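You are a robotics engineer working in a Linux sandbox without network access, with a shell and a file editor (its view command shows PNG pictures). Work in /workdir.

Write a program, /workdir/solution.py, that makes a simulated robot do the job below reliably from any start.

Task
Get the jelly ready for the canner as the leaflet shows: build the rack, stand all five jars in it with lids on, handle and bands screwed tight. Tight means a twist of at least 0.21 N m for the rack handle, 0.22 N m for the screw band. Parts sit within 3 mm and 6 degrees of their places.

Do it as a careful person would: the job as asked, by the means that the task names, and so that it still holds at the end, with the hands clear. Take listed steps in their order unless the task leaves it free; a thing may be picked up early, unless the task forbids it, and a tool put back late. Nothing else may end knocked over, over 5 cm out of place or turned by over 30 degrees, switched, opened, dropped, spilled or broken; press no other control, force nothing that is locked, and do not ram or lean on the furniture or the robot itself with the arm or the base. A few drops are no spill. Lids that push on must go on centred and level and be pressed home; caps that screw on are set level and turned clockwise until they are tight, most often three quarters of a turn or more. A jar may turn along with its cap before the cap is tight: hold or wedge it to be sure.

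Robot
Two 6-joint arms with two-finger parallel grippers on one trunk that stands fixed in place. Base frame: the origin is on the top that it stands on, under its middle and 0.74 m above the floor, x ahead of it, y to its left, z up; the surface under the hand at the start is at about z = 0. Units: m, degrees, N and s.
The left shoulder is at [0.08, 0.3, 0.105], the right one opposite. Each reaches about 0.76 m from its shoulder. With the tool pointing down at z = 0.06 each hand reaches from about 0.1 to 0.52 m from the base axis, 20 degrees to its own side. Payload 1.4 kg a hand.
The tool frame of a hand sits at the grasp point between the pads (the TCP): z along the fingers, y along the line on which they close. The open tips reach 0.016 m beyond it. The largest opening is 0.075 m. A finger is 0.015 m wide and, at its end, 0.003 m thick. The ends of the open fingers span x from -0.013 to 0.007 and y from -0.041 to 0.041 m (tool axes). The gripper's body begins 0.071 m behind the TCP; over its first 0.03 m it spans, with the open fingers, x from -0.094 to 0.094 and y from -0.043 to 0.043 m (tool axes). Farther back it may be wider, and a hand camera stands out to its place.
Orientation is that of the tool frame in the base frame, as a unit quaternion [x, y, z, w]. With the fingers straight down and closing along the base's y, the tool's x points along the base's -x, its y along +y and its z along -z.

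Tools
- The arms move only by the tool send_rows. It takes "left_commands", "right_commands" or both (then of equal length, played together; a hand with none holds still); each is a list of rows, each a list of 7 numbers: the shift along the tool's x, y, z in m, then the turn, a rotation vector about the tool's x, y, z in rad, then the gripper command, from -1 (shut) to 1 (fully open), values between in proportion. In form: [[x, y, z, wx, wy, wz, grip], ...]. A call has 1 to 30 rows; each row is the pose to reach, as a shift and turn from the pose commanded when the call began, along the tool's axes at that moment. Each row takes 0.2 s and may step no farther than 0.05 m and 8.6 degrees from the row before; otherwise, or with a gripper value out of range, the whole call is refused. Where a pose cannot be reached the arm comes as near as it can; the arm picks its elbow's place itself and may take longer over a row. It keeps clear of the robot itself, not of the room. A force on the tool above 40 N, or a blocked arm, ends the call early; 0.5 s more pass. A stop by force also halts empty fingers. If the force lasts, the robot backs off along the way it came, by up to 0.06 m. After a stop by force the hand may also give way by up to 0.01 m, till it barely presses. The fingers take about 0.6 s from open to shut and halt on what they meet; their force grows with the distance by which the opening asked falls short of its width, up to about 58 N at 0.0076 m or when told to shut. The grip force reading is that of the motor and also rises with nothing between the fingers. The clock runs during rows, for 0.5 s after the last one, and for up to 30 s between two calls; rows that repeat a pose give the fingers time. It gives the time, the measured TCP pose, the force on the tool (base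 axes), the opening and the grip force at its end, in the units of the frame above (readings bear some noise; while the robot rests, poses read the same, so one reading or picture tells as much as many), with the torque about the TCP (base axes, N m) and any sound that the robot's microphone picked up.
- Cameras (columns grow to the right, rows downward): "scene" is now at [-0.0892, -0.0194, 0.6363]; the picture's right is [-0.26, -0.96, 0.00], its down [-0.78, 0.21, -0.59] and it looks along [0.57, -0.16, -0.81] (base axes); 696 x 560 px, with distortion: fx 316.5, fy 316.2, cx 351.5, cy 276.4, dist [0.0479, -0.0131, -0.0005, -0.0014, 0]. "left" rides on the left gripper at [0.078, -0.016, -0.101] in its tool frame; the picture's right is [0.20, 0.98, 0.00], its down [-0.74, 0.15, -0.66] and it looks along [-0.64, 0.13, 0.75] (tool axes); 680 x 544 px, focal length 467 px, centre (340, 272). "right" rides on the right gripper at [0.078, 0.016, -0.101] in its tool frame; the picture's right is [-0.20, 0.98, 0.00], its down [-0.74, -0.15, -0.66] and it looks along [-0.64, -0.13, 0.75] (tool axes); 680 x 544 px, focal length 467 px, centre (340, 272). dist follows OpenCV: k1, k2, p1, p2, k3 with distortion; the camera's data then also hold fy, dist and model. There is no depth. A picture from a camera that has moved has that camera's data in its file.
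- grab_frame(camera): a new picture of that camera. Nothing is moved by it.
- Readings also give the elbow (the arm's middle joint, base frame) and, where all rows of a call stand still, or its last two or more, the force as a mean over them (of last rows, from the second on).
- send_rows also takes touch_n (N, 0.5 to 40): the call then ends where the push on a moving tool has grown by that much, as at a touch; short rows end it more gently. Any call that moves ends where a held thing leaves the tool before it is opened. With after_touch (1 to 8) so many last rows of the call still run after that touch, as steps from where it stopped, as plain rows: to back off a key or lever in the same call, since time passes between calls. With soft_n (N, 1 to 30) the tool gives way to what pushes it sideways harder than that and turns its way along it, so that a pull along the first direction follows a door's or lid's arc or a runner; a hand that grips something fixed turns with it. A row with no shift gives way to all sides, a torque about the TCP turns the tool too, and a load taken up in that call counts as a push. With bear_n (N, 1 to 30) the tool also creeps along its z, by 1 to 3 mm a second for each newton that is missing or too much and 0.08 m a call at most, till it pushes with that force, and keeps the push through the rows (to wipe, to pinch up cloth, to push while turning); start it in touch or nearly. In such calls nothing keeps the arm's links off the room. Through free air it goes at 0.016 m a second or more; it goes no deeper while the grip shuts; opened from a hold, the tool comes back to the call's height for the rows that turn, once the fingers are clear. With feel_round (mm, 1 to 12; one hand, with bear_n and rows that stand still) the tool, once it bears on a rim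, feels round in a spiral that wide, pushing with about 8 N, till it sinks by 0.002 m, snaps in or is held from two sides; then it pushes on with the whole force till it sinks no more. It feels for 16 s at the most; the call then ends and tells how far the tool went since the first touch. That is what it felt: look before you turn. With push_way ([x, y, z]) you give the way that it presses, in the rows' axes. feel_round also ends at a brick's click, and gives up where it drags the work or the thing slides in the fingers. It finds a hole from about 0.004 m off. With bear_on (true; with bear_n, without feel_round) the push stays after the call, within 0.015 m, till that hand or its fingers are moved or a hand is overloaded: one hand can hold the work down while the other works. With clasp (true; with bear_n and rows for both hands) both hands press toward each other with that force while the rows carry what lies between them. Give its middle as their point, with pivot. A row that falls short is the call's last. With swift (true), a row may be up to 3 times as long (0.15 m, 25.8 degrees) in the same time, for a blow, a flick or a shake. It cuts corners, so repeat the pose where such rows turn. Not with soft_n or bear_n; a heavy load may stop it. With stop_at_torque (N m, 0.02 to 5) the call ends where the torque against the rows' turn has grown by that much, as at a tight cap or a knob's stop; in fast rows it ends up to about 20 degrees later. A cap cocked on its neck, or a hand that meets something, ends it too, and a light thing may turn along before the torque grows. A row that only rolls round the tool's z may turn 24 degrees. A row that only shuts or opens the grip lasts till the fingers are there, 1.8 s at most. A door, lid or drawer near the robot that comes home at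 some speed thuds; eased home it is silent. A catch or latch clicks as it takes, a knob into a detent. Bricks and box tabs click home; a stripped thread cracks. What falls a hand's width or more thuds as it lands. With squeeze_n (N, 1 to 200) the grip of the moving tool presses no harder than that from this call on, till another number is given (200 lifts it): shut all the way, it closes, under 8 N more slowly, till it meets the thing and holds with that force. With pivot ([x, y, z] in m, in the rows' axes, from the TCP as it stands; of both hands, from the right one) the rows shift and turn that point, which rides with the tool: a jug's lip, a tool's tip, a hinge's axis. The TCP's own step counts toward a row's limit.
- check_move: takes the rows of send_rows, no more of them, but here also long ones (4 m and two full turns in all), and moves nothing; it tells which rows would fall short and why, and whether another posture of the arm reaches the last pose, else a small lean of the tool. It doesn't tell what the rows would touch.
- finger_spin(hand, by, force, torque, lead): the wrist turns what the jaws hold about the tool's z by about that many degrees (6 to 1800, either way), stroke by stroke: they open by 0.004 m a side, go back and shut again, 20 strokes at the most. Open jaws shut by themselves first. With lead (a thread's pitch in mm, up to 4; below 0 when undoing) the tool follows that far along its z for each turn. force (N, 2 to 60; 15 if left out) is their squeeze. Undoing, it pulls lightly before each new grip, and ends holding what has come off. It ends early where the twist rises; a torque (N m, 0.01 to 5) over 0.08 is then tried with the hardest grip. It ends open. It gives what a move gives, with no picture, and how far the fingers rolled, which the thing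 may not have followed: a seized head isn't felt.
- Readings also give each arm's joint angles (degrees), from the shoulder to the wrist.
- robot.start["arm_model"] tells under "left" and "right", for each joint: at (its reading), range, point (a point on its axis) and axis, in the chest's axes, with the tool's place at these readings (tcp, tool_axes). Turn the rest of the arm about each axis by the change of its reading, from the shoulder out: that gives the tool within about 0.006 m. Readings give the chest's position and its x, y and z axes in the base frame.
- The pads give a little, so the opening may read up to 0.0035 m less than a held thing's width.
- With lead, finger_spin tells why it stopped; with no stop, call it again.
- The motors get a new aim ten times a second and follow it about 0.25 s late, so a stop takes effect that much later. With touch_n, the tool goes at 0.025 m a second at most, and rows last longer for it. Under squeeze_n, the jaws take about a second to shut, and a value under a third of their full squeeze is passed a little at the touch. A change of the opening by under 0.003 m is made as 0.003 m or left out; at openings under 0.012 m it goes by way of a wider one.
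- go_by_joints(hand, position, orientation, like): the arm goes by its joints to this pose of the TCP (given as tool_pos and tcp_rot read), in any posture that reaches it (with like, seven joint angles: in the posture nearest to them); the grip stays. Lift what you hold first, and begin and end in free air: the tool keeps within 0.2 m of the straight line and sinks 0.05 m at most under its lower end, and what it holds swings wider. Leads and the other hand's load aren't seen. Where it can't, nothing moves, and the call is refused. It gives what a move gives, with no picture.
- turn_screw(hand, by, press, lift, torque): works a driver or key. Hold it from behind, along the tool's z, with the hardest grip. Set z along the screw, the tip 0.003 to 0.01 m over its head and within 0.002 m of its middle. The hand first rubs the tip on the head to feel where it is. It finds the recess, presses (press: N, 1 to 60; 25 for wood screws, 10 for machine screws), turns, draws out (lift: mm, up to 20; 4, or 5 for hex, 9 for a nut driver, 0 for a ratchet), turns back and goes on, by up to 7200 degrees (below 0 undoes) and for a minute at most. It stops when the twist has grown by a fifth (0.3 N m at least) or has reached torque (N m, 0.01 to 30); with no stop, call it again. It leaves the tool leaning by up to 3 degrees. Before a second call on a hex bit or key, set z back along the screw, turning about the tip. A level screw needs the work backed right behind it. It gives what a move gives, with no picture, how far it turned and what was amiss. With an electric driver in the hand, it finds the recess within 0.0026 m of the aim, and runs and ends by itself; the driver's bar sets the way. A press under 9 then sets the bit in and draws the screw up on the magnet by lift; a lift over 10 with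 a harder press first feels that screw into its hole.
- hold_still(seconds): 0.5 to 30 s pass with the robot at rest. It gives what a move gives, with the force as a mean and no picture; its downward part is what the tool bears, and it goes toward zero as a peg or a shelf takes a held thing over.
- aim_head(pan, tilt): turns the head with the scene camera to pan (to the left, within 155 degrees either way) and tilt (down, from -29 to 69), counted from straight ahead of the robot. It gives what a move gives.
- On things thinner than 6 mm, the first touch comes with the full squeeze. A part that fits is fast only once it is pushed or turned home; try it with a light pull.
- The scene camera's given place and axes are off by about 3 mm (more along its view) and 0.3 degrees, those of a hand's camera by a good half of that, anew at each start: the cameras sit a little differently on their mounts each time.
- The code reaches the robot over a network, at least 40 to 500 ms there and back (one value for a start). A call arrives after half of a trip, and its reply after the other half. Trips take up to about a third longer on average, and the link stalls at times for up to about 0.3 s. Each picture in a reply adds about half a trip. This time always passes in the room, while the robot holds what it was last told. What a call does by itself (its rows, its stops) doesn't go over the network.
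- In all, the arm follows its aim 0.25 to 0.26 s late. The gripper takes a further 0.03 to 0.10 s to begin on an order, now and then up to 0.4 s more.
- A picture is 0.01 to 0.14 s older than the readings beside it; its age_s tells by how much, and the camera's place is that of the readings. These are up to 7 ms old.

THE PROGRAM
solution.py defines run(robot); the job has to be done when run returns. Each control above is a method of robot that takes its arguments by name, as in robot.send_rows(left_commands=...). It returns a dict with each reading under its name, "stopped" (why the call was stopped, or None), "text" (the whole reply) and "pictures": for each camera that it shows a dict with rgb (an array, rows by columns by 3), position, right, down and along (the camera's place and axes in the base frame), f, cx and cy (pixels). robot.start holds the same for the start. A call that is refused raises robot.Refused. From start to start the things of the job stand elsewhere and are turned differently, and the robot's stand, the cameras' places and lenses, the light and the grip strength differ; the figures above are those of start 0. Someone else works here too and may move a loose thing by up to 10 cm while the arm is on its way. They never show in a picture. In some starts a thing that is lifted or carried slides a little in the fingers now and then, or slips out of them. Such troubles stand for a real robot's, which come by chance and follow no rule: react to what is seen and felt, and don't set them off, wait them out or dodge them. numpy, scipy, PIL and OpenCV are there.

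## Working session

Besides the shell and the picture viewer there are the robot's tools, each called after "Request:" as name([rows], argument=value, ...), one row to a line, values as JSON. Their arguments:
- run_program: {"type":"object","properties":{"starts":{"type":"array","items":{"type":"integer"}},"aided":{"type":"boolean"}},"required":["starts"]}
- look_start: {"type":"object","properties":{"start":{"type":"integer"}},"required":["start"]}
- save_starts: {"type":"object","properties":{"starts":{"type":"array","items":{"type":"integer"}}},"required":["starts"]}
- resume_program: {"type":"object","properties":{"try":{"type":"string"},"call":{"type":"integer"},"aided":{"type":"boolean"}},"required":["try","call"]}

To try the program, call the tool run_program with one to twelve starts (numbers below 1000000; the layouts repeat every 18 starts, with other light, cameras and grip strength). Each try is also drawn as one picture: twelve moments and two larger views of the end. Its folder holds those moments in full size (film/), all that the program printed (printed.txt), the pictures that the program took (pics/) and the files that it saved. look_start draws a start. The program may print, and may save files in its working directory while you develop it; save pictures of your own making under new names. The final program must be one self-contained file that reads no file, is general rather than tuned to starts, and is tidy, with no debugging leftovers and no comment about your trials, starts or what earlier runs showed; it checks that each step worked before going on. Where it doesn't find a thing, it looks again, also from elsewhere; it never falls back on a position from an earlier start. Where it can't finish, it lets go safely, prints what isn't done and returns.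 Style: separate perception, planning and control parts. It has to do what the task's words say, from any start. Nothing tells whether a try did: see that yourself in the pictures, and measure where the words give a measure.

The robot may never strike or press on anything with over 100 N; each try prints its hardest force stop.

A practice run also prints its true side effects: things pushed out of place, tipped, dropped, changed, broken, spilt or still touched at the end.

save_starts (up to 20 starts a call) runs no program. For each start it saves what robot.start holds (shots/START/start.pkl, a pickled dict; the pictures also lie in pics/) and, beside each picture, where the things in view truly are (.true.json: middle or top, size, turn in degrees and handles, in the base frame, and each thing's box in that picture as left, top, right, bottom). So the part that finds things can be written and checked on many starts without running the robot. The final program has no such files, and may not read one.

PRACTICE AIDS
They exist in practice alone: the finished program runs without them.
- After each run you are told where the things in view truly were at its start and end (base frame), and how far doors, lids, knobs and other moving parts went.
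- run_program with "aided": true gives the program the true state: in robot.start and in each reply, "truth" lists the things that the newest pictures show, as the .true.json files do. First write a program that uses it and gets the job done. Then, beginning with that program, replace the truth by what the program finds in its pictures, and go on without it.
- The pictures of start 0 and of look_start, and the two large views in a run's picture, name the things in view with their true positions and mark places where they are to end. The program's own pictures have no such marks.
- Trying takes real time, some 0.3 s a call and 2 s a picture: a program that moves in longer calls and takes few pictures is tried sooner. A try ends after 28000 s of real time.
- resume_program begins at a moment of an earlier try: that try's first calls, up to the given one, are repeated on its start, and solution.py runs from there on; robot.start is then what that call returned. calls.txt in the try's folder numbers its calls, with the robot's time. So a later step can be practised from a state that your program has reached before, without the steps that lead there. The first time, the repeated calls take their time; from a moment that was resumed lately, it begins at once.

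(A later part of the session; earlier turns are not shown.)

```bash
cd /workdir/dev; cat src/26_close.py src/30_room.py
```

```text
# ---------------------------------------------------------------------------
# Perception: close looks with a hand's camera
# ---------------------------------------------------------------------------

GOOD_FIT = 0.35
RACK_ON_PLATE = pose(rot(UP * 0.1 * np.pi), -PLATE_TOP * UP)    # the leaflet has a ring between two spokes of holes
STANDING = np.array([0.003, 0.003, 0.002, 0.012, 0.012, 0.02])


def levelled(frame, height=None):
    """The frame stood upright, at its own height or the one given."""
    up = frame[:3, 2] * np.sign(frame[2, 2])
    place = frame[:3, 3] if height is None else frame[:3, 3] * (1, 1, 0) + height * UP
    return pose(rot(np.cross(up, UP)) @ frame[:3, :3], place)


def hide_part(view, part):
    """Masks a part, unless it is mostly air."""
    for radius, low, high in part.kind.hull if part.kind is not DIVIDER else part.kind.hull[1:]:
        view.hide(apply(part.frame, np.vstack([ring(20)[0] * radius + z * UP for z in (low, high)])))


def hide_nearer(view, parts, point):
    for part in parts:
        if distance(part.middle, view.eye) < distance(point, view.eye) - 0.02:
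            hide_part(view, part)


def resting_poses(world, part):
    """How a part that stands about there may rest: level, or aslant over a mat's edge."""
    radius, point = part.kind.hull[0][0], part.frame[:3, 3]
    if not part.upright or part.kind not in (JAR, BAND) or abs(world.inside_mat(point)) > radius + 0.012:
        return [part.frame]
    inward = unit([world.inside_mat(point + 0.001 * axis) - world.inside_mat(point) for axis in np.eye(3)])
    turn = levelled(part.frame)[:3, :3]
    return [part.frame] + [pose(rot(slope * np.cross(inward, UP)) @ turn, point * (1, 1, 0) + height * UP)
                           for slope, height in ((0, 0), (0, MAT_TOP), (0.17, 0.004), (0.28, 0.0065))]


def locate(view, world, part, search):
    """The pose of a part that lies within `search` of where it is thought to, or None."""
    hide_nearer(view, [other for other in world.loose + world.racked() if other is not part], part.middle)
    frame, fit = fit_outline(view, part.kind.shape, resting_poses(world, part),
                             (search / 2, search / 2, 0.003, 0.04, 0.04, 0.15), search)
    note('locate', part.kind.name, fit=fit, at=frame, moved=gap(part.frame, frame), truth=(part.kind, frame))  #dev
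    if fit < GOOD_FIT:
        return None
    return levelled(frame) if abs(frame[2, 2]) > 0.998 else frame


def locate_in_hand(view, tool, cargo, grip):
    """The cargo's pose in tool axes, or None. Between flat pads it can slide and swivel."""
    pads = apply(cargo.frame, grip.height * UP)
    for angles, search, enough in (((0, -0.08, 0.08), 0.005, 0.6), ((-0.18, 0.18, -0.3, 0.3, 0), 0.012, GOOD_FIT)):
        guesses = [tool @ pose(rot((0, angle, 0)), pads) @ shifted(cargo.frame, -pads) for angle in angles]
        frame, fit = fit_outline(view, cargo.kind.shape, guesses, (0.6 * search, 0.001, 0.6 * search, 0.03, 0.08, 0.03),
                                 search, tool[:3, :3])
        note('in hand', cargo.kind.name, fit=fit, moved=gap(cargo.frame, inverse(tool) @ frame))  #dev
        if fit > enough * (0.6 if cargo.kind is DIVIDER else 1):
            return inverse(tool) @ frame
    return None


def locate_rack(view, world):
    """The rack's pose by the holes in its plate, else by the outlines of its parts, or None."""
    if sighting := sight_plate(view, world.rack[:3, 3]):
        rack = view.frame @ sighting[0] @ RACK_ON_PLATE
        rack = rack @ pose(rot(UP * 0.4 * np.pi * np.round(bearing((inverse(rack) @ world.rack)[:3, 0]) / (0.4 * np.pi))))
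        note('plate', n=sighting[1], moved=gap(world.rack, rack))  #dev
    else:
        parts = [(part.kind.shape, inverse(world.rack) @ part.frame) for part in world.racked()]
        rack, fit = fit_outline(view, Group([(PLATE, pose())] + parts), [world.rack], STANDING, 0.008)
        note('rack', fit=fit, moved=gap(world.rack, rack))  #dev
        if fit < 0.7 * GOOD_FIT:
            return None
    world.rack = levelled(rack, 0)
    return rack


def locate_racked(view, world, shape, frame, place):
    """The pose of something that stands about there in a place of the rack, or None."""
    hide_nearer(view, world.racked(place), frame[:3, 3])
    found, fit = fit_outline(view, shape, [frame], STANDING, 0.007)
    note('racked', fit=fit, moved=gap(frame, found))  #dev
    return found if fit > GOOD_FIT else None


def locate_seat(view, world, kind, place):
    """The pose that a part is to take in the rack, as this picture shows it, or None."""
    if kind not in (LID, BAND):
        rack = locate_rack(view, world)
        return None if rack is None else rack @ world.seat(kind, place)
    jar = locate_racked(view, world, JAR.shape if kind is LID else LIDDED_JAR, world.rack @ world.placed[JAR, place], place)
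    return None if jar is None else jar @ pose(place=(kind.seat - JAR.seat) * UP)


def measure_seated(view, world, kind, place):
    """How far a part in the rack is off its place, as a shift and a turn, or None. Notes how it stands."""
    under = locate_rack(view, world)
    if kind in (LID, BAND):
        under = locate_racked(view, world, GLASS, world.rack @ world.placed[JAR, place], place)
        under = None if under is None else under @ inverse(world.placed[JAR, place])
    if under is None:
        return None
    shape = SEALED_JAR.shape if kind is JAR and (BAND, place) in world.placed else kind.shape
    if (found := locate_racked(view, world, shape, under @ world.placed[kind, place], place)) is None:
        return None
    found = inverse(under) @ found
    off = gap(world.seat(kind, place), found)
    world.placed[kind, place] = levelled(found, kind.seat)
    return off


def jar_follows(view, stood, carried):
    """Whether the glass shows where a lifted band would have it, rather than where it stood."""
    fits = [fit_outline(view, GLASS, [frame], STANDING * (1, 1, 0.4, 1, 1, 1), 0.003)[1] for frame in (stood, carried)]
    note('follows', fits=np.array(fits))  #dev
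    return fits[1] > fits[0] - 0.05


def locate_carried(view, carrier, frame):
    """The pose of the sealed jar that another hand holds about there, or None."""
    for finger in finger_slices(carrier.width):
        view.hide(apply(carrier.tool, finger[:3].reshape(-1, 3)), 6)
    found, fit = fit_outline(view, SEALED_JAR.shape, [frame], (0.004, 0.004, 0.004, 0.02, 0.02, 0.02), 0.012)
    note('carried', fit=fit, moved=gap(frame, found))  #dev
    return found if fit > GOOD_FIT else None


# ---------------------------------------------------------------------------
# Planning: free space and routes through it
# ---------------------------------------------------------------------------

def box_points(low, high, step=0.009):
    """Points on the faces of a box."""
    ticks = [np.linspace(a, b, int(abs(b - a) / step) + 2) for a, b in zip(low, high)]
    points = np.stack(np.meshgrid(*ticks), -1).reshape(-1, 3)
    return points[np.any((points == low) | (points == high), axis=1)]


def tube_points(a, b, radius, step=0.02):
    """Points on the wall of a tube from a to b."""
    middles, ways = along_line(a, b, int(np.linalg.norm(np.subtract(b, a)) / step) + 2)
    across = np.linalg.svd(ways[:1])[2][1:]
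    return (middles[:, None] + radius * ring(10)[0][:, :2] @ across).reshape(-1, 3)


@cache
def hand_points(side, width):
    """Points on the hand's skin, in tool axes."""
    pieces = [box_points(PALM.min(0), PALM.max(0), 0.012),
              apply(camera_mount(side), box_points((-0.0115, -0.0115, -0.023), (0.0115, 0.0115, 0))),
              tube_points((0.08, 0, -0.11), (-0.02, 0, -0.114), 0.007, 0.012),
              tube_points((-0.044, 0, -0.086), (-0.044, 0, -0.2), 0.031), tube_points((-0.08, 0, -0.086), (-0.08, 0, -0.11), 0.018)]
    for z in np.linspace(0.0155, -0.066, 16):
        low, high, thick = (np.interp(-z, -FINGER_LEVELS[:, 0], FINGER_LEVELS[:, k]) for k in (1, 2, 3))
        for y in (width / 2, width / 2 + thick):
            line = np.linspace((low, y, z), (high, y, z), int((high - low) / 0.008) + 2)
            pieces += [line, line * (1, -1, 1)]
    return np.vstack(pieces)


COLUMN = tube_points((0, 0, 0), (0, 0, 0.14), 0.055)
UPPER_ARM = tube_points((0.02, 0, 0.09), (0.02, 0, 0.39), 0.05)
FOREARM = np.vstack([tube_points((0.06, 0, 0.425), (0.28, 0, 0.429), 0.04),
                     tube_points((0.02, -0.05, 0.369), (0.02, 0.05, 0.369), 0.05)])
WRIST = np.vstack([tube_points((0.24, 0, 0.355), (0.37, 0, 0.355), 0.034),
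                   tube_points((0.265, -0.045, 0.429), (0.265, 0.045, 0.429), 0.036)])


CHANCE = np.random.default_rng(0)
REACH_MARKS = np.array([(0, 0, 0.02), (0.1, 0, -0.1), (-0.1, 0.05, -0.06), (-0.1, -0.05, -0.06)])


def travel(a, b):
    """How far the hand's outermost corners move from one pose to another."""
    return np.linalg.norm(apply(a, REACH_MARKS) - apply(b, REACH_MARKS), axis=1).max()


def backed(tool, back, up=0.0):
    return shifted(tool, up * UP - back * tool[:3, 2])


class Room:
    """The height of whatever stands on each spot of the table, with everything grown by several margins."""

    MARGINS = (0.014, 0.008, 0.003, 0.0)
    CELL = 0.002
    CORNER = np.array([-0.5, -0.9])
    SHAPE = np.array([900, 650])

    def __init__(self, columns, bodies=None):
        """A column is a ground outline, a radius round that and a height. Bodies are points on the other arm."""
        self.bodies = None if bodies is None else cKDTree(bodies)
        self.tops = np.empty((len(self.MARGINS), *self.SHAPE), np.float32)
        for top, margin in zip(self.tops, self.MARGINS):
            top[:] = 0.3 * margin
            for outline, radius, height in sorted(columns, key=lambda column: column[2]):
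                cells = np.round((np.reshape(outline, (-1, 3))[:, :2] - self.CORNER) / self.CELL * 8).astype(np.int32)
                level = height + margin * (1 if height > 0.02 else 0.3)
                cv2.fillConvexPoly(top, cells, level, shift=3)
                cv2.polylines(top, [cells[np.r_[:len(cells), 0]]], False, level,
                              max(1, round(2 * (radius + margin) / self.CELL)), shift=3)

    def cells(self, points):
        cells = ((points[..., :2] - self.CORNER) / self.CELL + 0.5).astype(int)
        return np.clip(cells[..., 1], 0, self.SHAPE[0] - 1), np.clip(cells[..., 0], 0, self.SHAPE[1] - 1)

    def crowding(self, points):
        """How many of the margins these points break."""
        rows, columns = self.cells(points)
        broken = int(np.sum(np.any(points[:, 2] <= self.tops[:, rows, columns], axis=1)))
        if self.bodies is not None and broken < len(self.MARGINS):
            nearest = self.bodies.query(points[::2], distance_upper_bound=0.03)[0].min()
            broken = max(broken, int(np.sum(nearest < np.add(self.MARGINS, 0.008))))
        return broken


class Mover:
    """An arm with a certain opening and cargo (a part in tool axes), for asking where it may be."""

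    def __init__(self, model, width, cargo=None):
        self.model, self.side, self.cargo = model, model.side, cargo
        self.points = hand_points(self.side, round(width, 3))
        if cargo:
            self.points = np.vstack([self.points, hull_points(cargo.kind, cargo.frame)])

    def body(self, tool, q):
        links = link_frames(self.side, q)
        return np.vstack([apply(tool, self.points), apply(links[2], FOREARM), apply(links[3], WRIST)])

    def crowding(self, tool, room, margin=0.03):
        """How many of the room's margins the arm breaks in this pose, and its joints; infinitely many out of reach."""
        q = self.model.joints(tool, margin)
        return np.inf if q is None else room.crowding(self.body(tool, q)), q

    def polar(self, tool):
        """A pose as its bearing from the arm's base and the same pose swung to bearing zero."""
        swing = bearing(tool[:3, 3] - BASES[self.side])
        return swing, pose(rot((0, 0, -swing))) @ shifted(tool, -BASES[self.side])

    def unfold(self, swing, tool):
        return pose(rot((0, 0, swing)), BASES[self.side]) @ tool

    def sweep(self, a, b, room, allowed):
        """Joints along the arc from one pose to another, or None where it is more crowded than allowed."""
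        (swing_a, flat_a), (swing_b, flat_b) = self.polar(a), self.polar(b)
        length = max(travel(flat_a, flat_b), abs(swing_b - swing_a) * (0.05 + max(flat_a[0, 3], flat_b[0, 3])))
        parts = np.linspace(0, 1, int(length / 0.01) + 2)
        path = [solve_joints(self.side, a)] + [None] * (len(parts) - 1)
        for k in sorted(range(1, len(parts)), key=lambda k: -(k & -k)):
            tool = self.unfold(swing_a + (swing_b - swing_a) * parts[k], blend(flat_a, flat_b, parts[k]))
            crowding, path[k] = self.crowding(tool, room, -0.01)
            if crowding and crowding > allowed(tool):
                return None
        return path if np.abs(np.diff(path, axis=0)).max() < 0.3 else None

    def waypoints(self, start, goal):
        """Poses to pass through: near either end, aside, drawn in or raised. Tipped outward, a hand reaches higher."""
        (swing_a, flat_a), (swing_b, flat_b) = self.polar(start), self.polar(goal)
        turns, most = [flat_a[:3, :3], flat_b[:3, :3]], self.cargo.kind.tilt if self.cargo else 0.4
        if self.cargo:
            turns += [rot((0, 0, np.pi / 2 - bearing(turn[:, 1]))) @ turn for turn in turns]
            turns += [rot((0, -most, 0)) @ turn for turn in turns[:3]]
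        else:
            turns += [tool_pose(0, 0, lean)[:3, :3] for lean in (0.1, 0.5)]
        poses = []
        for swing, flat in ((swing_a, flat_a), (swing_b, flat_b)):
            poses += [self.unfold(swing, pose(turn, (r, 0, z))) for turn in turns
                      for r in (flat[0, 3], flat[0, 3] - 0.05, 0.2, 0.3) for z in (0.08, 0.11, 0.14, 0.17, 0.21)]
            poses += [self.unfold(swing + aside, pose(rot((0, -tilt, 0)) @ flat[:3, :3], flat[:3, 3] + (out, 0, up)))
                      for aside in (-0.35, -0.15, 0, 0.15, 0.35) for tilt in (0, most) for out in (0, 0.025)
                      for up in (0.015, 0.05)]
        return ([backed(end, back, up) for end in (start, goal) for back in (0, 0.03) for up in (0.015, 0.035, 0.06, 0.09)]
                + [shifted(tool, CHANCE.uniform(-0.01, 0.01, 3)) for tool in poses])

    def route(self, start, goal, room):
        """The shortest free way by a few waypoints, as a list of legs of joints, or None."""
        ends = [(end, min(self.crowding(end, room, -0.1)[0], 3)) for end in (start, goal)]
        for usual in (0, 1, 2, 2):
            def allowed(tool):
                return max([usual] + [crowding - int(travel(tool, end) / 0.03) for end, crowding in ends])

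            if (direct := self.sweep(start, goal, room, allowed)) is not None:
                return [direct]
            nodes = [tool for tool in self.waypoints(start, goal) if self.crowding(tool, room)[0] <= allowed(tool)]
            if legs := self.link([goal, start] + nodes, room, allowed):
                return [leg[::-1] for leg in legs[::-1]]
            if legs := self.link([start, goal] + nodes, room, allowed):
                return legs
        return None

    def link(self, nodes, room, allowed):
        """Searches for a chain of free legs from the first node to the second."""
        marks = np.array([apply(node, REACH_MARKS) for node in nodes])
        lengths = np.linalg.norm(marks[:, None] - marks, axis=3).max(2) + 0.04
        legs, queue = {0: []}, [(lengths[0, k] + 1.3 * lengths[k, 1], lengths[0, k], 0, k) for k in range(2, len(nodes))]
        heapq.heapify(queue)
        tries = 900
        while queue and tries:
            _, length, a, b = heapq.heappop(queue)
            if b in legs:
                continue
            tries -= 1
            if (leg := self.sweep(nodes[a], nodes[b], room, allowed)) is None:
                continue
            legs[b] = legs[a] + [leg]
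            if b == 1:
                return legs[b]
            for k in set(range(len(nodes))) - set(legs):
                total = length + lengths[b, k]
                heapq.heappush(queue, (total + 1.3 * lengths[k, 1] * (k != 1) - (k == 1), total, b, k))
        return None
```

```bash
cd /workdir/dev; cat src/31_plan.py src/40_arm.py
```

```text
# ---------------------------------------------------------------------------
# Planning: grasps, and the hops by which a part gets to its place
# ---------------------------------------------------------------------------

CROWDING_COSTS = (0, 0.7, 2.5, 7)
HOP_COST = 3.0
APPROACH, HOVER = 0.06, 0.016
BAND_TILT, TWIST, FIRST_TURN = np.radians([9, 33, 70])
END_FOR_END = pose(rot((0, np.pi, 0)), 0.026 * UP)    # the spacer is the same either way up


@dataclass
class Spot:
    """A pose for a part: its place in the rack if that has a number, else somewhere to rest on the way."""

    frame: np.ndarray
    place: int = None
    cost: float = 0.0


@dataclass
class Hop:
    """One arm takes a part, which lies at `frame`, and brings it to a spot."""

    part: Part
    frame: np.ndarray
    side: str
    grip: Grip
    tool: np.ndarray
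    spot: Spot
    cost: float


def grasp(grip, lean, phase=0):
    """The tool's pose in the frame of a part that it holds."""
    return backed(tool_pose(grip.height * UP, np.radians(phase), np.radians(lean)), grip.depth)


def turned(tool, frame, angle):
    """The tool's pose after the part at `frame` has been turned about its axis."""
    return frame @ pose(rot(UP * angle)) @ inverse(frame) @ tool


def tipped(tool, centre, angle):
    """The tool's pose when it leans farther by turning about a point."""
    return pose(rot(-angle * tool[:3, 1]), centre) @ shifted(tool, -centre)


def lifted(frame, tool):
    """The tool's pose after it has lifted a part from where it stood or lay."""
    return backed(tool, 0, 0.025) if abs(frame[2, 2]) > 0.7 else backed(tool, 0.02, 0.012)


def picking_poses(kind, frame, tool):
    return [backed(tool, 0, 0.004), backed(tool, APPROACH), backed(tool, APPROACH / 2), lifted(frame, tool)]


def seating_poses(kind, frame, tool):
    poses = [backed(tool, 0, 0.002), backed(tool, 0, kind.entry - kind.seat + HOVER), backed(tool, 0.035)]
    if kind is HANDLE:
        poses += [backed(turned(tool, frame, -FIRST_TURN * part), 0, 0.005) for part in (0.35, 0.7, 1.05)]
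    if kind is BAND:
        poses.append(backed(tipped(tool, frame[:3, 3], BAND_TILT), 0, 0.01))
    return poses


def strain(q, tool):
    """How awkward a posture is."""
    spare = np.minimum(q - JOINT_LOW, JOINT_HIGH - q)
    return 0.25 * q[5] ** 2 + 0.6 * q[4] ** 2 + 3 * tool[2, 1] ** 2 + 5 * np.sum(np.maximum(0.25 - spare, 0))


def stance(model, kind, grip, spot, hold, room):
    """The cost and the tool pose of the best way round to hold a part so at a spot."""
    mover, options, best = Mover(model, grip.opening), [], (np.inf, None)
    passes = picking_poses if spot.place is None else seating_poses
    for k in range(kind.folds):
        tool = spot.frame @ pose(rot(UP * 2 * np.pi * k / kind.folds)) @ hold
        if abs(tool[2, 1]) < 0.52 and (q := model.joints(tool, 0.07)) is not None:
            options.append((strain(q, tool), k, tool))
    for cost, _, tool in sorted(options):
        worst = 0
        for passed in passes(kind, spot.frame, tool):
            if worst >= len(CROWDING_COSTS) or cost + CROWDING_COSTS[worst] >= best[0]:
                break
            worst = max(worst, mover.crowding(passed, room, 0.04)[0])
        if worst < len(CROWDING_COSTS) and cost + CROWDING_COSTS[worst] < best[0]:
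            best = cost + CROWDING_COSTS[worst], tool
    return best


def parked(side):
    """A pose in which an arm hides nothing of the work from the head."""
    return forward(side, np.radians([112 * np.sign(BASES[side][1]), 10, -15, -15, 0, 0]))


def lookouts(side):
    """Poses from which a hand's camera sees the table, first of all what the arm's base hides from the head."""
    outward = np.sign(BASES[side][1])
    for radius, height, lean in ((0.15, 0.15, -0.12), (0.34, 0.2, 0.35)):
        for swing in np.radians([60, 5, -50]) * outward:
            yield tool_pose(BASES[side] + radius * heading(swing) + height * UP, swing, lean)


def plate_lookouts(model, middle):
    """Unlike postures in which a hand's camera sees the plate."""
    toward, far = bearing(middle - BASES[model.side]), distance(middle, BASES[model.side])
    for turn, back, height, lean in ((0, 0.14, 0.17, 10), (-55, 0.08, 0.16, 12), (-30, 0.04, 0.15, 25), (0, 0.18, 0.21, 25),
                                     (30, 0.04, 0.15, 25), (55, 0.08, 0.16, 12), (0, 0.08, 0.14, 5)):
        yaw = toward + np.radians(turn) * min(1, 0.3 / far) ** 1.5
        tools = (pose(rot(np.radians(lean + 40 * more) * heading(toward - np.pi / 2)) @ tool_pose(0, yaw)[:3, :3],
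                      middle - (back + more) * heading(yaw) + height * UP) for more in np.arange(0, 0.3, 0.01))
        yield from itertools.islice((tool for tool in tools if model.joints(tool, 0.05) is not None), 1)


class Planner:
    def __init__(self, world, models):
        self.world, self.models = world, models

    def seat_room(self, kind, place):
        """The room without what belongs in this place."""
        return Room(self.world.columns(skip=place) if kind.count > 1 else self.world.columns(without=kind))

    def free_points(self, room, radius, count):
        """Level spots near the rack that have free space of this radius and more round them."""
        world, sides = self.world, [mat[1, 3] for mat in self.world.mats]
        free = cv2.distanceTransform((room.tops[-1] < MAT_TOP + 1e-3).view(np.uint8), cv2.DIST_L2, 5) * Room.CELL
        points = np.array([(x, y, 0) for x in np.arange(0.13, world.leaflet[0, 3] - 0.05, 0.015)
                           for y in np.arange(min(sides) - 0.1, max(sides) + 0.1, 0.015)])
        from_rack = np.hypot(*(points - world.rack[:3, 3])[:, :2].T)
        spare = np.minimum(free[room.cells(points)], from_rack - PLATE_RADIUS) - radius
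        chosen = []
        for k in np.argsort(from_rack - 2 * np.minimum(spare, 0.05)):
            if (len(chosen) < count and spare[k] > 0.02 and abs(world.inside_mat(points[k])) > min(radius, 0.045) + 0.012
                    and all(distance(points[k], other) > 0.065 for other in chosen)):
                chosen.append(points[k] + world.ground(points[k]) * UP)
        return chosen

    def rests(self, part, room):
        """Spots where a part may be set down on its way. A lid can only be taken up again from a puck."""
        kind = part.kind
        if kind is LID:
            taken = [other.middle for other in self.world.loose if other is not part]
            return [Spot(pose(place=puck * (1, 1, 0) + (PUCK_TOP + 0.002) * UP)) for puck in self.world.pucks
                    if all(distance(puck, other) > 0.045 for other in taken)]
        spots = [Spot(pose(place=point), cost=2 * (kind is HANDLE)) for point in self.free_points(room, kind.hull[0][0], 14)]
        if kind in (SPACER, HANDLE):
            half = kind.hull[-1][2] / 2
            spots += [Spot(shifted(rest, point), cost=1) for point in self.free_points(room, half + 0.01, 5)
                      for rest in lying(half, kind.hull[-1][0], range(0, 360, 45))]
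        return spots

    def nearest_rest(self, side, cargo, grip):
        """The best spot for setting down what a hand holds, or None."""
        room = Room(self.world.columns())
        options = [(stance(self.models[side], cargo.kind, grip, spot, inverse(cargo.frame), room)[0] + spot.cost, spot)
                   for spot in self.rests(cargo, room)]
        return min((option for option in options if option[0] < np.inf), key=first, default=(0, None))[1]

    def holds(self, kind, spot, room):
        """For each arm and grasp, the cost and the tool pose of holding a part at this spot."""
        found = {}
        for side, grip in itertools.product(SIDES, kind.grips if spot.place is None else kind.grips[:1]):
            if distance(spot.frame[:3, 3], BASES[side]) > 0.72:
                continue
            for lean, phase in itertools.product(grip.leans, range(0, 360 // kind.folds, 12)):
                hold = grasp(grip, lean, phase)
                if (kind.shape.contains(apply(hold, hand_points(side, grip.width + 0.003))).any()
                        or spot.place is not None and not kind.seat_leans[0] <= lean <= kind.seat_leans[1]):
                    continue
                cost, tool = stance(self.models[side], kind, grip, spot, hold, room)
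                if tool is not None:
                    slant = np.arccos(-tool[2, 2]) if spot.place is None else 1.5 * np.radians(lean)
                    found[side, grip, lean, phase] = cost + spot.cost + slant ** 2, tool
        return found

    def next_hop(self, kind, places):
        """The first hop of the cheapest way to get one of the loose parts of a kind into one of these places."""
        parts = [part for part in self.world.loose if part.kind is kind]
        rooms = {part: Room(self.world.columns(part)) for part in parts}
        picks = [(part, frame, self.holds(kind, Spot(frame), rooms[part])) for part in parts
                 for frame in [part.frame] + [part.frame @ END_FOR_END] * (kind is SPACER)]
        picks, onward = [pick for pick in picks if pick[2]], {}
        for place in places:
            spot = Spot(self.world.rack @ self.world.seat(kind, place), place)
            self.merge(onward, spot, self.holds(kind, spot, self.seat_room(kind, place)), 0)
        best = self.cheapest(picks, onward)
        if not picks or best and best.cost < 2 * HOP_COST:
            return best
        part = min(picks, key=lambda pick: min(map(first, pick[2].values())))[0]
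        rests = [(spot, self.holds(kind, spot, rooms[part])) for spot in self.rests(part, rooms[part])]
        for _ in range(3):
            before = dict(onward)
            for spot, holds in rests:
                rest = min((cost + before[key][0] for key, (cost, _) in holds.items() if key in before), default=np.inf)
                self.merge(onward, spot, holds, rest + HOP_COST)
        by_rests = self.cheapest([pick for pick in picks if pick[0] is part], onward)
        return min(filter(None, (best, by_rests)), key=lambda hop: hop.cost, default=None)

    @staticmethod
    def merge(onward, spot, holds, rest):
        """Notes this spot as the one to go to with each grasp for which it is the cheapest so far."""
        for key, (cost, _) in holds.items():
            if cost + rest < onward.get(key, (np.inf,))[0]:
                onward[key] = cost + rest, spot

    @staticmethod
    def cheapest(picks, onward):
        hops = [Hop(part, frame, *key[:2], tool, onward[key][1], cost + onward[key][0])
                for part, frame, holds in picks for key, (cost, tool) in holds.items() if key in onward]
        return min(hops, key=lambda hop: hop.cost, default=None)

    def turning(self, kind, place, frame):
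        """The arm, tool pose and angle for the longest clockwise strokes on a part in the rack, or None."""
        room, options, step = self.seat_room(kind, place), [], np.pi / 18
        for side, lean in itertools.product(SIDES, LEANS):
            mover = Mover(self.models[side], kind.grips[0].width + 0.01)
            tools = [turned(frame @ grasp(kind.grips[0], lean), frame, -k * step) for k in range(36)]
            crowding = np.array([max(mover.crowding(passed, room, 0.07)[0] for passed in (tool, backed(tool, 0.025)))
                                 for tool in tools])
            for start, count in itertools.product(range(36), range(3, 19 if kind is HANDLE else 10)):
                if (worst := np.roll(crowding, -start)[:count + 1].max()) < len(CROWDING_COSTS):
                    middle = tools[(start + count // 2) % 36]
                    cost = (25 / count + CROWDING_COSTS[int(worst)] + 2 * np.radians(lean) ** 2
                            + strain(solve_joints(side, middle), middle))
                    options.append((cost, side, tools[start], count * step))
        return min(options, key=first)[1:] if options else None

    def lifts(self, place):
        """The arms and tool poses that can take a sealed jar out of its ring, the best first."""
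        spot = Spot(self.world.rack @ self.world.placed[JAR, place], place)
        holds = self.holds(SEALED_JAR, spot, self.seat_room(JAR, place))
        return [(key[0], tool) for key, (_, tool) in sorted(holds.items(), key=lambda item: item[1][0])]

    def meeting(self, side, held, room):
        """Where one hand can twist a jar's band while the other holds its glass.

        Returns the first one's pose and the other's in the jar's frame, or None."""
        other = opposite(side)
        twister = Mover(self.models[side], SEALED_JAR.grips[0].width + 0.01, Part(SEALED_JAR, held))
        bare, holder = Mover(self.models[side], SEALED_JAR.grips[0].width + 0.01), Mover(self.models[other], FULL_OPENING)
        best = 0.012, None
        for tilt, z, x, y in itertools.product((35, 50), (0.08, 0.11, 0.14), (0.2, 0.16, 0.24, 0.28), (0.06, 0.12, 0, -0.06)):
            foot = np.array([x, np.sign(BASES[side][1]) * y, z])
            toward = bearing(foot - BASES[other])
            jar = pose(rot(np.radians(tilt) * heading(toward + np.pi / 2)), foot)
            for lean in (85, 70):
                hold = jar @ grasp(GLASS_GRIP, lean + tilt, np.degrees(toward))
                crowding, q = holder.crowding(hold, room, 0.15)
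                if crowding or holder.crowding(backed(hold, APPROACH), room, 0.1)[0]:
                    continue
                body = cKDTree(holder.body(hold, q))
                for spin in np.radians(range(0, 360, 20)):
                    tools = [turned(jar @ inverse(held), jar, spin - angle) for angle in (0, TWIST / 2, TWIST)]
                    states = [twister.crowding(tool, room, 0.1) for tool in tools]
                    if not any(crowding for crowding, _ in states):
                        arms = np.vstack([bare.body(tool, q) for tool, (_, q) in zip(tools, states)])
                        between = body.query(arms, distance_upper_bound=0.04)[0].min()
                        best = max(best, (min(between, 0.04), (tools[0], inverse(jar) @ hold)), key=first)
            if best[0] > 0.026:
                break
        return best[1]


# ---------------------------------------------------------------------------
# Control: one arm
# ---------------------------------------------------------------------------

FRICTION = np.radians([0.3, 0.75, 0.5, 0.45, 0.52, 0.48])    # how far a moving joint trails its aim
FLEX = np.radians([0, 0.03, 0.02, 0.45, 0.4, 0])              # bend beyond the motor, per N m
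BACKLASH = np.radians([0.18, 0.06, 0.04, 0.03, 0.1, 0.04])
STIFFNESS = np.array([80, 80, 80, 40, 10, 10.0])             # N m a radian


def eased(rows):
    """Shares of a way, one for each row, that slow down toward its end."""
    return np.sin(np.linspace(0, 0.45 * np.pi, int(1.4 * rows) + 3)[1:]) / np.sin(0.45 * np.pi)


class ArmModel:
    """What lies between an arm's readings and where its hand and camera truly are."""

    SPREAD = np.r_[np.full(6, 0.04), np.full(3, 0.0004), np.full(3, 0.003), (0.6, 1.5, 0.3, 0.6)]

    def __init__(self, side, mount, values=None):
        self.side = side
        self.values = np.zeros(len(self.SPREAD)) if values is None else values
        self.offset = self.values[:6]
        self.mount = mount @ nudge(self.values[6:12])
        self.flex = FLEX * (1 + np.r_[0, self.values[12:16], 0])

    def true_joints(self, read, ways, torques=None):
        torques = gravity_torques(read) if torques is None else torques
        return read + self.offset + self.flex * torques - BACKLASH * ways

    def read_joints(self, true, ways=0):
        read = true - self.offset
        return read - self.flex * gravity_torques(read) + BACKLASH * ways

    def joints(self, tool, margin=0.02):
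        """Joints for a true tool pose if the arm can get there, else None."""
        q = solve_joints(self.side, tool)
        if q is None:
            return None
        read = q - self.offset
        return q if np.all((read > JOINT_LOW + margin) & (read < JOINT_HIGH - margin)) else None


class Setback(Exception):
    """A step has not gone as planned."""


class Link:
    """The line to the robot. It passes each reply on to both arms."""

    def __init__(self, robot):
        self.robot, self.arms = robot, []

    def call(self, name, **arguments):
        """Uses one of the robot's controls. Returns why that ended early, if it did."""
        try:
            reply = getattr(self.robot, name)(**arguments)
        except self.robot.Refused as refusal:
            raise Setback(f'refused: {refusal}') from refusal
        for arm in self.arms:
            arm.take_reading(reply)
        return reply.get('stopped')

    def picture(self, camera):
        return self.robot.grab_frame(camera=camera)['pictures'][camera]


class Arm:
    """Moves one arm in true coordinates, leading each soft joint by what it trails."""

    def __init__(self, link, side):
        self.link, self.side = link, side
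        self.model = ArmModel(side, camera_mount(side))
        self.opening, self.load = FULL_OPENING, 0.0
        self.ways, self.bias, self.friction = np.zeros(6), np.zeros(6), FRICTION.copy()
        self.take_reading(link.robot.start)
        self.aim = self.read.copy()
        link.arms.append(self)

    def take_reading(self, reply):
        side = self.side
        angles = np.array(reply[side + '_joint angles'], float)[[0, 1, 3, 4, 5, 6]] - (0, 0, 90, 90, 90, 0)
        q = np.radians(angles) * ((-1, 1, 1, 1, -1, -1) if side == 'left' else 1)
        told = pose(Rotation.from_quat(reply[side + '_tcp_rot']).as_matrix(), reply[side + '_tool_pos'])
        weights = np.array([10, 10, 10, 1, 1, 1.0])
        system = np.vstack([jacobian(side, q) * weights[:, None], np.eye(6)])
        self.read = q + np.linalg.lstsq(system, np.r_[gap(forward(side, q), told) * weights, np.zeros(6)],
                                        rcond=None)[0]
        self.width = reply[side + '_gripper_width']
        self.force = np.array(reply[side + '_wrist_force'])
        self.torque = np.array(reply[side + '_torque'])

    @property
    def q(self):
        return self.model.true_joints(self.read, self.ways)

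    @property
    def tool(self):
        return forward(self.side, self.q)

    def send(self, aims, **options):
        """Plays a list of joint aims. Returns False if a torque that it was to stop at ended it."""
        tools, grip = [forward(self.side, self.aim)], float(np.clip(2 * self.opening / FULL_OPENING - 1, -1, 1))
        for aim in aims:
            start, end = tools[-1], forward(self.side, np.clip(aim, JOINT_LOW, JOINT_HIGH))
            step = gap(start, end)
            parts = int(max(np.linalg.norm(step[:3]) / 0.049, np.linalg.norm(step[3:]) / 0.147)) + 1
            tools += [blend(start, end, (k + 1) / parts) for k in range(parts)]
        for k in range(0, len(tools) - 1, 30):
            steps = [inverse(tools[k]) @ tool for tool in tools[k + 1:k + 31]]
            rows = [[*step[:3, 3].tolist(), *rotvec(step[:3, :3]).tolist(), grip] for step in steps]
            if stopped := self.link.call('send_rows', **{self.side + '_commands': rows}, **options):
                note('stopped', stopped, force=self.force, torque=self.torque)  #dev
                self.reset_aim()
                if 'stop_at_torque' in options and 'torque' in stopped:
                    return False
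                raise Setback(f'the {self.side} arm was stopped: {stopped}')
        self.aim = np.clip(aims[-1], JOINT_LOW, JOINT_HIGH)
        return True

    def reset_aim(self):
        """Makes the present pose the commanded one, which a stopped call leaves unknown."""
        self.aim = np.clip(self.read + self.bias, JOINT_LOW, JOINT_HIGH)
        tool = forward(self.side, self.aim)
        self.link.call('go_by_joints', hand=self.side, position=tool[:3, 3].tolist(),
                       orientation=Rotation.from_matrix(tool[:3, :3]).as_quat().tolist())

    def follow(self, path, push=None, **options):
        """Runs through true joint positions, one a row, pressing with the force `push`."""
        last, ways, aims = self.q, self.ways.copy(), []
        moved = np.zeros(6)
        for q in path:
            moving = np.abs(q - last) > 0.002
            moved = np.where(moving & (np.sign(q - last) != ways), 0, moved) + np.abs(q - last) * moving
            ways = np.where(moving, np.sign(q - last), ways)
            last = np.where(moving, q, last)
            aims.append(self.model.read_joints(q, ways) + self.sag(q, push) + self.friction * ways * (moved > 0))
        done = self.send(aims, **options)
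        self.ways = ways
        if done and push is None:
            surplus = (self.aim - self.read - self.sag(last) - self.friction * ways) * (moved > 0.03)
            self.bias += 0.25 * np.clip(surplus, -0.006, 0.006)
            self.friction += 0.1 * np.clip(surplus, -0.006, 0.006) * ways
        return done

    def sag(self, q, push=None):
        """How far the aim has to lie beyond q to bear the load and to press."""
        force = self.load * UP + (0 if push is None else push)
        return self.bias + jacobian(self.side, q)[:3].T @ force / STIFFNESS

    def pass_through(self, tools, **options):
        """Runs through true tool poses, one a row."""
        path = [self.model.joints(tool, -0.03) for tool in tools]
        if any(q is None for q in path):
            raise Setback(f"a pose is out of the {self.side} arm's reach")
        return self.follow(path, **options)

    def move(self, tool, step=0.02, **options):
        """Goes straight to a true tool pose, easing into it."""
        start = self.tool
        way = gap(start, tool)
        rows = max(np.linalg.norm(way[:3]) / step, np.linalg.norm(way[3:]) / 0.14)
        return self.pass_through([blend(start, tool, part) for part in eased(rows)], **options)

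    def drive(self, path, rows):
        """Runs along a path of joint positions in about so many rows, easing into its end."""
        parts = np.linspace(0, 1, len(path))
        self.follow(np.array([np.interp(eased(rows), parts, joint) for joint in np.transpose(path)]).T)

    def turn(self, frame, angle, start=None, step=0.13, **options):
        """Turns the tool about the axis of a frame, from where it is or from the pose given."""
        start = self.tool if start is None else start
        angles = np.linspace(0, angle, int(abs(angle) / step) + 2)[1:]
        return self.pass_through([turned(start, frame, part) for part in angles], **options)

    def press(self, force):
        """Presses down with this force where it is; with none, it takes the strain off what it touches."""
        self.follow([self.q] * 2, push=-force * UP)

    def open(self, width):
        self.opening = width
        self.send([self.aim])

    def shut(self, squeeze):
        self.opening = 0.0
        self.send([self.aim], squeeze_n=squeeze)

    def landing(self, q, point, height):
        """These joints with the shoulder alone turned till a point of the tool is at that height."""
        q = q.copy()
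        for _ in range(3):
            at = apply(forward(self.side, q), point)
            q[1] += (at[2] - height) / max(((at - BASES[self.side]) @ heading(q[0]) - JOINT_POINTS[1, 0]), 0.05)
        return q

    def trim(self, point, goal):
        """Makes small moves of the wrist till the shoulder alone would lower a point of the tool onto the goal.

        Friction lets a joint stop anywhere near its aim, but always in the same place when it comes from one side."""
        lead = np.zeros(6)
        for attempt in range(9):
            q = self.landing(self.q, point, goal[2])
            landed, tolerance = apply(forward(self.side, q), point), 0.0003 * (1 + attempt / 6)
            miss = (goal - landed)[:2]
            if np.linalg.norm(miss) < tolerance:
                break
            axes, points = joint_lines(link_frames(self.side, q))
            levers = np.cross(axes, landed - points)[:, :2]
            for joints in ([5], [3, 5], [4, 5], [3, 4]):
                change = np.linalg.lstsq(levers[joints].T, miss, rcond=None)[0]
                if np.linalg.norm(levers[joints].T @ change - miss) < 0.7 * tolerance and np.abs(change).max() < 0.035:
                    break
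            wanted, end = self.read[joints] + change, self.read + self.sag(self.q)
            end[joints] += change + 0.8 * self.friction[joints] + lead[joints]
            back = end.copy()
            back[joints] -= np.radians(2.2)
            self.send([back, back, (back + end) / 2, end])
            self.ways[joints] = 1
            lead[joints] += (wanted - self.read[joints]) / (attempt + 1.5)
        note('trim', n=attempt, miss=miss * 1e3)  #dev

    def descend(self, point, start, end):
        """Lowers a point of the tool by the shoulder alone, from `start` on in small steps, till it is held up.

        Returns the height that it has got to."""
        rest, q, lags = self.read + self.sag(self.q), self.q, []
        for height in np.arange(start, end - 1e-4, -0.0015):
            aim = rest + self.landing(q, point, height) - q + self.friction * (0, 1, 0, 0, 0, 0)
            self.send([self.aim + (aim - self.aim) * part for part in ((1,) if lags else (0.3, 0.6, 0.8, 0.93, 1))])
            self.ways[1] = 1
            lags.append(apply(self.tool, point)[2] - height)
            if lags[-1] - lags[0] > 0.0028:
                break
        note('descend', lags=np.array(lags) * 1e3)  #dev
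        return apply(self.tool, point)[2]

    def look(self):
        view = View(self.link.picture(self.side), self.tool @ self.model.mount)
        hide_hand(view, self.tool, self.width)
        return view
```

```bash
cd /workdir/dev; cat src/41_hand.py
```

```text
# ---------------------------------------------------------------------------
# Control: what a hand can do with a part
# ---------------------------------------------------------------------------

TURNING_PLAY, TURNING_PUSH, HARDEST_GRIP = 0.01, 10, 60
HANDLE_TWIST, BAND_TWIST = 0.33, 0.35    # N m, well over what counts as tight

# A band goes on near side first: its tilt, and its shift away from the camera and up, from over the lid.
BAND_WAY = ((BAND_TILT, -0.0025, 0.008), (BAND_TILT, -0.0025, 0.0008), (BAND_TILT, 0.0025, 0.0005),
            (0, 0.002, -0.003), (0, 0, -0.007))


class Hand(Arm):
    def __init__(self, link, side, world):
        super().__init__(link, side)
        self.world = world
        self.cargo, self.grip = None, None    # the part that it holds, in tool axes, and how

    @property
    def foot(self):
        return self.cargo.frame[:3, 3]

    @property
    def mover(self):
        return Mover(self.model, self.grip.width if self.cargo else self.opening, self.cargo)

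    def holds(self, grip):
        return abs(self.width + 0.001 - grip.width) < 0.0035

    def go(self, tool, room=None):
        """Goes to a pose by a free route."""
        legs = self.mover.route(self.tool, tool, room or Room(self.world.columns()))
        if legs is None:
            raise Setback(f'the {self.side} arm finds no free way')
        note('go', legs=[len(leg) for leg in legs], to=tool)  #dev
        for leg in legs:
            self.drive(leg, len(leg) / 3)

    def park(self):
        if travel(self.tool, parked(self.side)) > 0.08:
            self.go(parked(self.side))

    def retreat(self, far=0.035):
        """Draws the fingers back along their length, as far as the arm can."""
        for tool in (backed(self.tool, far * share) for share in (1, 0.7, 0.4)):
            if self.model.joints(tool, 0) is not None:
                return self.move(tool)

    def close_on(self, part, grip, tool, squeeze):
        """Goes the last of the way and grips. Returns the part's pose in tool axes."""
        for _ in range(2):
            self.move(tool, 0.01)
            if np.linalg.norm(gap(self.tool, tool)[:3]) < 0.002:
                break
        held = inverse(self.tool) @ part.frame
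        note('at', miss=gap(tool, self.tool))  #dev
        self.shut(squeeze)
        note('shut', width=self.width * 1e3)  #dev
        if not self.holds(grip):
            raise Setback(f'the fingers missed the {part.kind.name}')
        return shifted(held, -apply(held, grip.height * UP) * (0, 1, 0))

    def take(self, part, grip, tool, backs=(APPROACH, APPROACH / 2)):
        """Comes up to a part, looking at it from these distances, and grips it."""
        self.opening = grip.opening
        self.go(backed(tool, backs[0]))
        for count in range(5):
            before, seen = part.frame, locate(self.look(), self.world, part, 0.008 if count else 0.02)
            if seen is None:
                self.world.lose(part)
                raise Setback(f'the {part.kind.name} is not where it was')
            part.frame, part.sure, tool = seen, True, seen @ inverse(before) @ tool
            if count >= len(backs) - 1 and distance(*(apply(f, grip.height * UP) for f in (before, seen))) < 0.004:
                break
            room = Room(self.world.columns(part))
            if part in self.world.loose and self.mover.crowding(backed(tool, 0, 0.004), room)[0] > 1:
                better = stance(self.model, part.kind, grip, Spot(seen), inverse(seen) @ tool, room)[1]
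                tool = tool if better is None else better
            self.go(backed(tool, backs[min(count + 1, len(backs) - 1)]))
        self.cargo, self.grip = Part(part.kind, self.close_on(part, grip, tool, grip.squeeze)), grip
        self.load = part.kind.weight
        self.world.take(part)

    def see_cargo(self):
        """Looks how the cargo sits in the fingers. Returns the view, with the cargo masked."""
        view = self.look()
        held = locate_in_hand(view, self.tool, self.cargo, self.grip) if self.holds(self.grip) else None
        if held is None:
            raise Setback(f"the {self.cargo.kind.name} doesn't show in the fingers")
        self.cargo.frame = held
        hide_part(view, Part(self.cargo.kind, self.tool @ held))
        return view

    def over(self, frame, height):
        """The tool's pose from which the shoulder alone would lower the cargo by this height into that pose."""
        q = self.model.joints(frame @ inverse(self.cargo.frame), 0)
        if q is None:
            raise Setback(f"the place for the {self.cargo.kind.name} is out of reach")
        return forward(self.side, self.landing(q, self.foot, frame[2, 3] + height))

    def facing(self, spot, room):
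        """The pose that the cargo is to take at a spot: that way round which suits the arm."""
        tool = stance(self.model, self.cargo.kind, self.grip, spot, inverse(self.cargo.frame), room)[1]
        if tool is None:
            raise Setback(f"no room to put the {self.cargo.kind.name} down")
        return tool @ self.cargo.frame

    def let_go(self):
        self.cargo, self.load = None, 0.0
        self.press(0)
        self.open(self.grip.opening)

    def set_down(self, spot):
        """Brings the cargo to a resting spot and lowers it till it stands."""
        kind, frame = self.cargo.kind, self.facing(spot, Room(self.world.columns()))
        self.go(self.over(frame, 0.025))
        self.see_cargo()
        self.move(self.over(frame, HOVER))
        self.descend(self.foot, frame[2, 3] + 0.007, frame[2, 3] - 0.014)
        note('set down', at=self.tool @ self.cargo.frame, truth=(kind, frame))  #dev
        self.world.loose.append(Part(kind, frame, sure=True))
        self.let_go()
        self.retreat()

    def aim_at(self, place, spin):
        """Hovers with the cargo till it and its place show in line. Returns the pose in which it is to enter."""
        world, kind = self.world, self.cargo.kind
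        rise, hover = pose(place=(kind.entry - kind.seat) * UP), HOVER + 0.006 * (kind is BAND)
        entry = world.rack @ world.seat(kind, place) @ rise @ spin
        for count in range(5):
            tool = self.over(entry, hover)
            if travel(self.tool, tool) > 0.03:
                self.go(tool)
            else:
                self.move(tool)
            if (seat := locate_seat(self.see_cargo(), world, kind, place)) is None:
                hover += 0.005
                continue
            entry = levelled(seat @ rise) @ spin
            miss = gap(forward(self.side, self.landing(self.q, self.foot, entry[2, 3])) @ self.cargo.frame, entry)
            note('aim', miss=miss)  #dev
            if count > 2 or np.linalg.norm(miss[:3]) < 0.0025 and np.linalg.norm(miss[3:]) < 0.03:
                return entry
        raise Setback(f"the place for the {kind.name} doesn't show")

    def slide_in(self, entry):
        """Lowers the cargo onto the stud or into its ring. Returns whether it went all the way."""
        depth = self.cargo.kind.entry - self.cargo.kind.seat
        self.trim(self.foot, entry[:3, 3])
        if self.descend(self.foot, entry[2, 3] + 0.004, entry[2, 3] - 0.008) > entry[2, 3] - 0.004:
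            return False
        self.move(shifted(entry, -depth * UP) @ inverse(self.cargo.frame), 0.006)
        self.press(3)
        note('slid', above=1e3 * (apply(self.tool, self.foot)[2] - entry[2, 3] + depth))  #dev
        if apply(self.tool, self.foot)[2] < entry[2, 3] - depth + 0.003:
            return True
        self.move(backed(entry @ inverse(self.cargo.frame), 0, 0.005), 0.006)
        return False

    def lay_on(self, entry):
        """Lowers the lid till it lies on its jar. Returns whether it came to rest at that height."""
        self.trim(self.foot, entry[:3, 3])
        height = self.descend(self.foot, entry[2, 3] + 0.005, entry[2, 3] - 0.009)
        note('laid', above=1e3 * (height - entry[2, 3] + LID.entry - LID.seat))  #dev
        return abs(height - entry[2, 3] + LID.entry - LID.seat) < 0.0025

    def start_on(self, entry):
        """Sets the handle on the stud and gives it a first turn. Returns whether it stands on the thread."""
        self.trim(self.foot, entry[:3, 3])
        height = self.descend(self.foot, entry[2, 3] + 0.004, entry[2, 3] - 0.009)
        note('on stud', above=1e3 * (height - entry[2, 3]), truth=(HANDLE, entry))  #dev
        self.turn(entry, -FIRST_TURN, push=-5 * UP)
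        self.press(1)
        rack = locate_rack(self.see_cargo(), self.world)
        foot = apply(self.tool, self.foot) - (entry[:3, 3] if rack is None else apply(rack, STUD_TOP * UP))
        note('turned on', foot=foot * 1e3, truth=(HANDLE, entry))  #dev
        if np.hypot(*foot[:2]) < 0.0018:
            return True
        self.turn(entry, FIRST_TURN + 0.1, push=0 * UP)
        return False

    def tilt_on(self, entry):
        """Works the band over its lid. Returns whether it has sunk onto the jar's thread."""
        level = entry @ inverse(self.cargo.frame)
        away = np.cross(level[:3, 1], UP)
        keys = [shifted(tipped(level, entry[:3, 3], tilt), out * away + up * UP) for tilt, out, up in BAND_WAY]
        self.move(keys[0], 0.01)
        for start, end in zip(keys, keys[1:]):
            self.pass_through([blend(start, end, part) for part in (0.25, 0.5, 0.75, 1)])
        note('tilted on', foot=1e3 * (apply(self.tool, self.foot) - entry[:3, 3]), truth=(BAND, entry))  #dev
        return apply(self.tool, self.foot)[2] < entry[2, 3] - 0.0045

    def put_in(self, place, room):
        """Brings the cargo to its place in the rack and lets go once it sits there."""
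        world, kind = self.world, self.cargo.kind
        seat = world.rack @ world.seat(kind, place)
        spin = inverse(seat) @ self.facing(Spot(seat, place), room)
        enter = {HANDLE: self.start_on, LID: self.lay_on, BAND: self.tilt_on}.get(kind, self.slide_in)
        for _ in range(5):
            if enter(self.aim_at(place, spin)):
                world.put(kind, place)
                self.let_go()
                return self.retreat()
            self.move(forward(self.side, self.landing(self.q, self.foot, apply(self.tool, self.foot)[2] + 0.012)), 0.006)
        raise Setback(f"the {kind.name} doesn't go into its place")

    def strokes(self, part, place, tool, angle, **options):
        """Turns a part in the rack clockwise, gripping it anew for each stroke.

        Yields, with the fingers open again, each stroke's angle and whether it ran to its end."""
        grip, hold = part.kind.grips[0], inverse(part.frame) @ tool
        self.opening = grip.width + TURNING_PLAY
        self.go(backed(tool, 0.025))
        while True:
            if (seen := locate_racked(self.look(), self.world, part.kind.shape, part.frame, place)) is not None:
                part.frame = pose(part.frame[:3, :3], seen[:3, 3])
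            self.close_on(part, grip, part.frame @ hold, HARDEST_GRIP)
            start = self.tool
            whole = self.turn(part.frame, -angle, push=-TURNING_PUSH * UP, **options)
            made = wrap(bearing(start[:3, 1]) - bearing(self.tool[:3, 1]) - 2) + 2
            note('stroke', deg=np.degrees(made), z=part.frame[2, 3] * 1e3, force=self.force, torque=self.torque, truth=(part.kind, part.frame), truth2=('plate', part.frame))  #dev
            self.press(0)
            self.open(grip.width + TURNING_PLAY)
            yield made, whole
            self.turn(part.frame, made, backed(turned(part.frame @ hold, part.frame, -made), 0.008))

    def twist_about(self, frame):
        """The torque on the hand about a frame's axis."""
        return (self.torque + np.cross(self.tool[:3, 3] - frame[:3, 3], self.force)) @ frame[:3, 2]


def wring(twister, holder):
    """Turns the band of a jar that both hands hold till both feel it tight. Returns whether they did."""
    for _ in range(12):
        start, jar = twister.tool, twister.tool @ twister.cargo.frame
        idle = np.array([hand.twist_about(jar) for hand in (twister, holder)])
        for angle in np.linspace(0, TWIST, 12)[1:]:
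            twister.pass_through([turned(start, jar, -angle)], push=0 * UP)
            felt = np.abs([hand.twist_about(jar) for hand in (twister, holder)] - idle)
            note('wring', deg=np.degrees(angle), felt=felt, idle=idle)  #dev
            if felt.min() > BAND_TWIST:
                twister.press(0)
                return True
        twister.press(0)
        twister.open(twister.grip.width + TURNING_PLAY)
        twister.move(start)
        twister.shut(HARDEST_GRIP)
    return False
```

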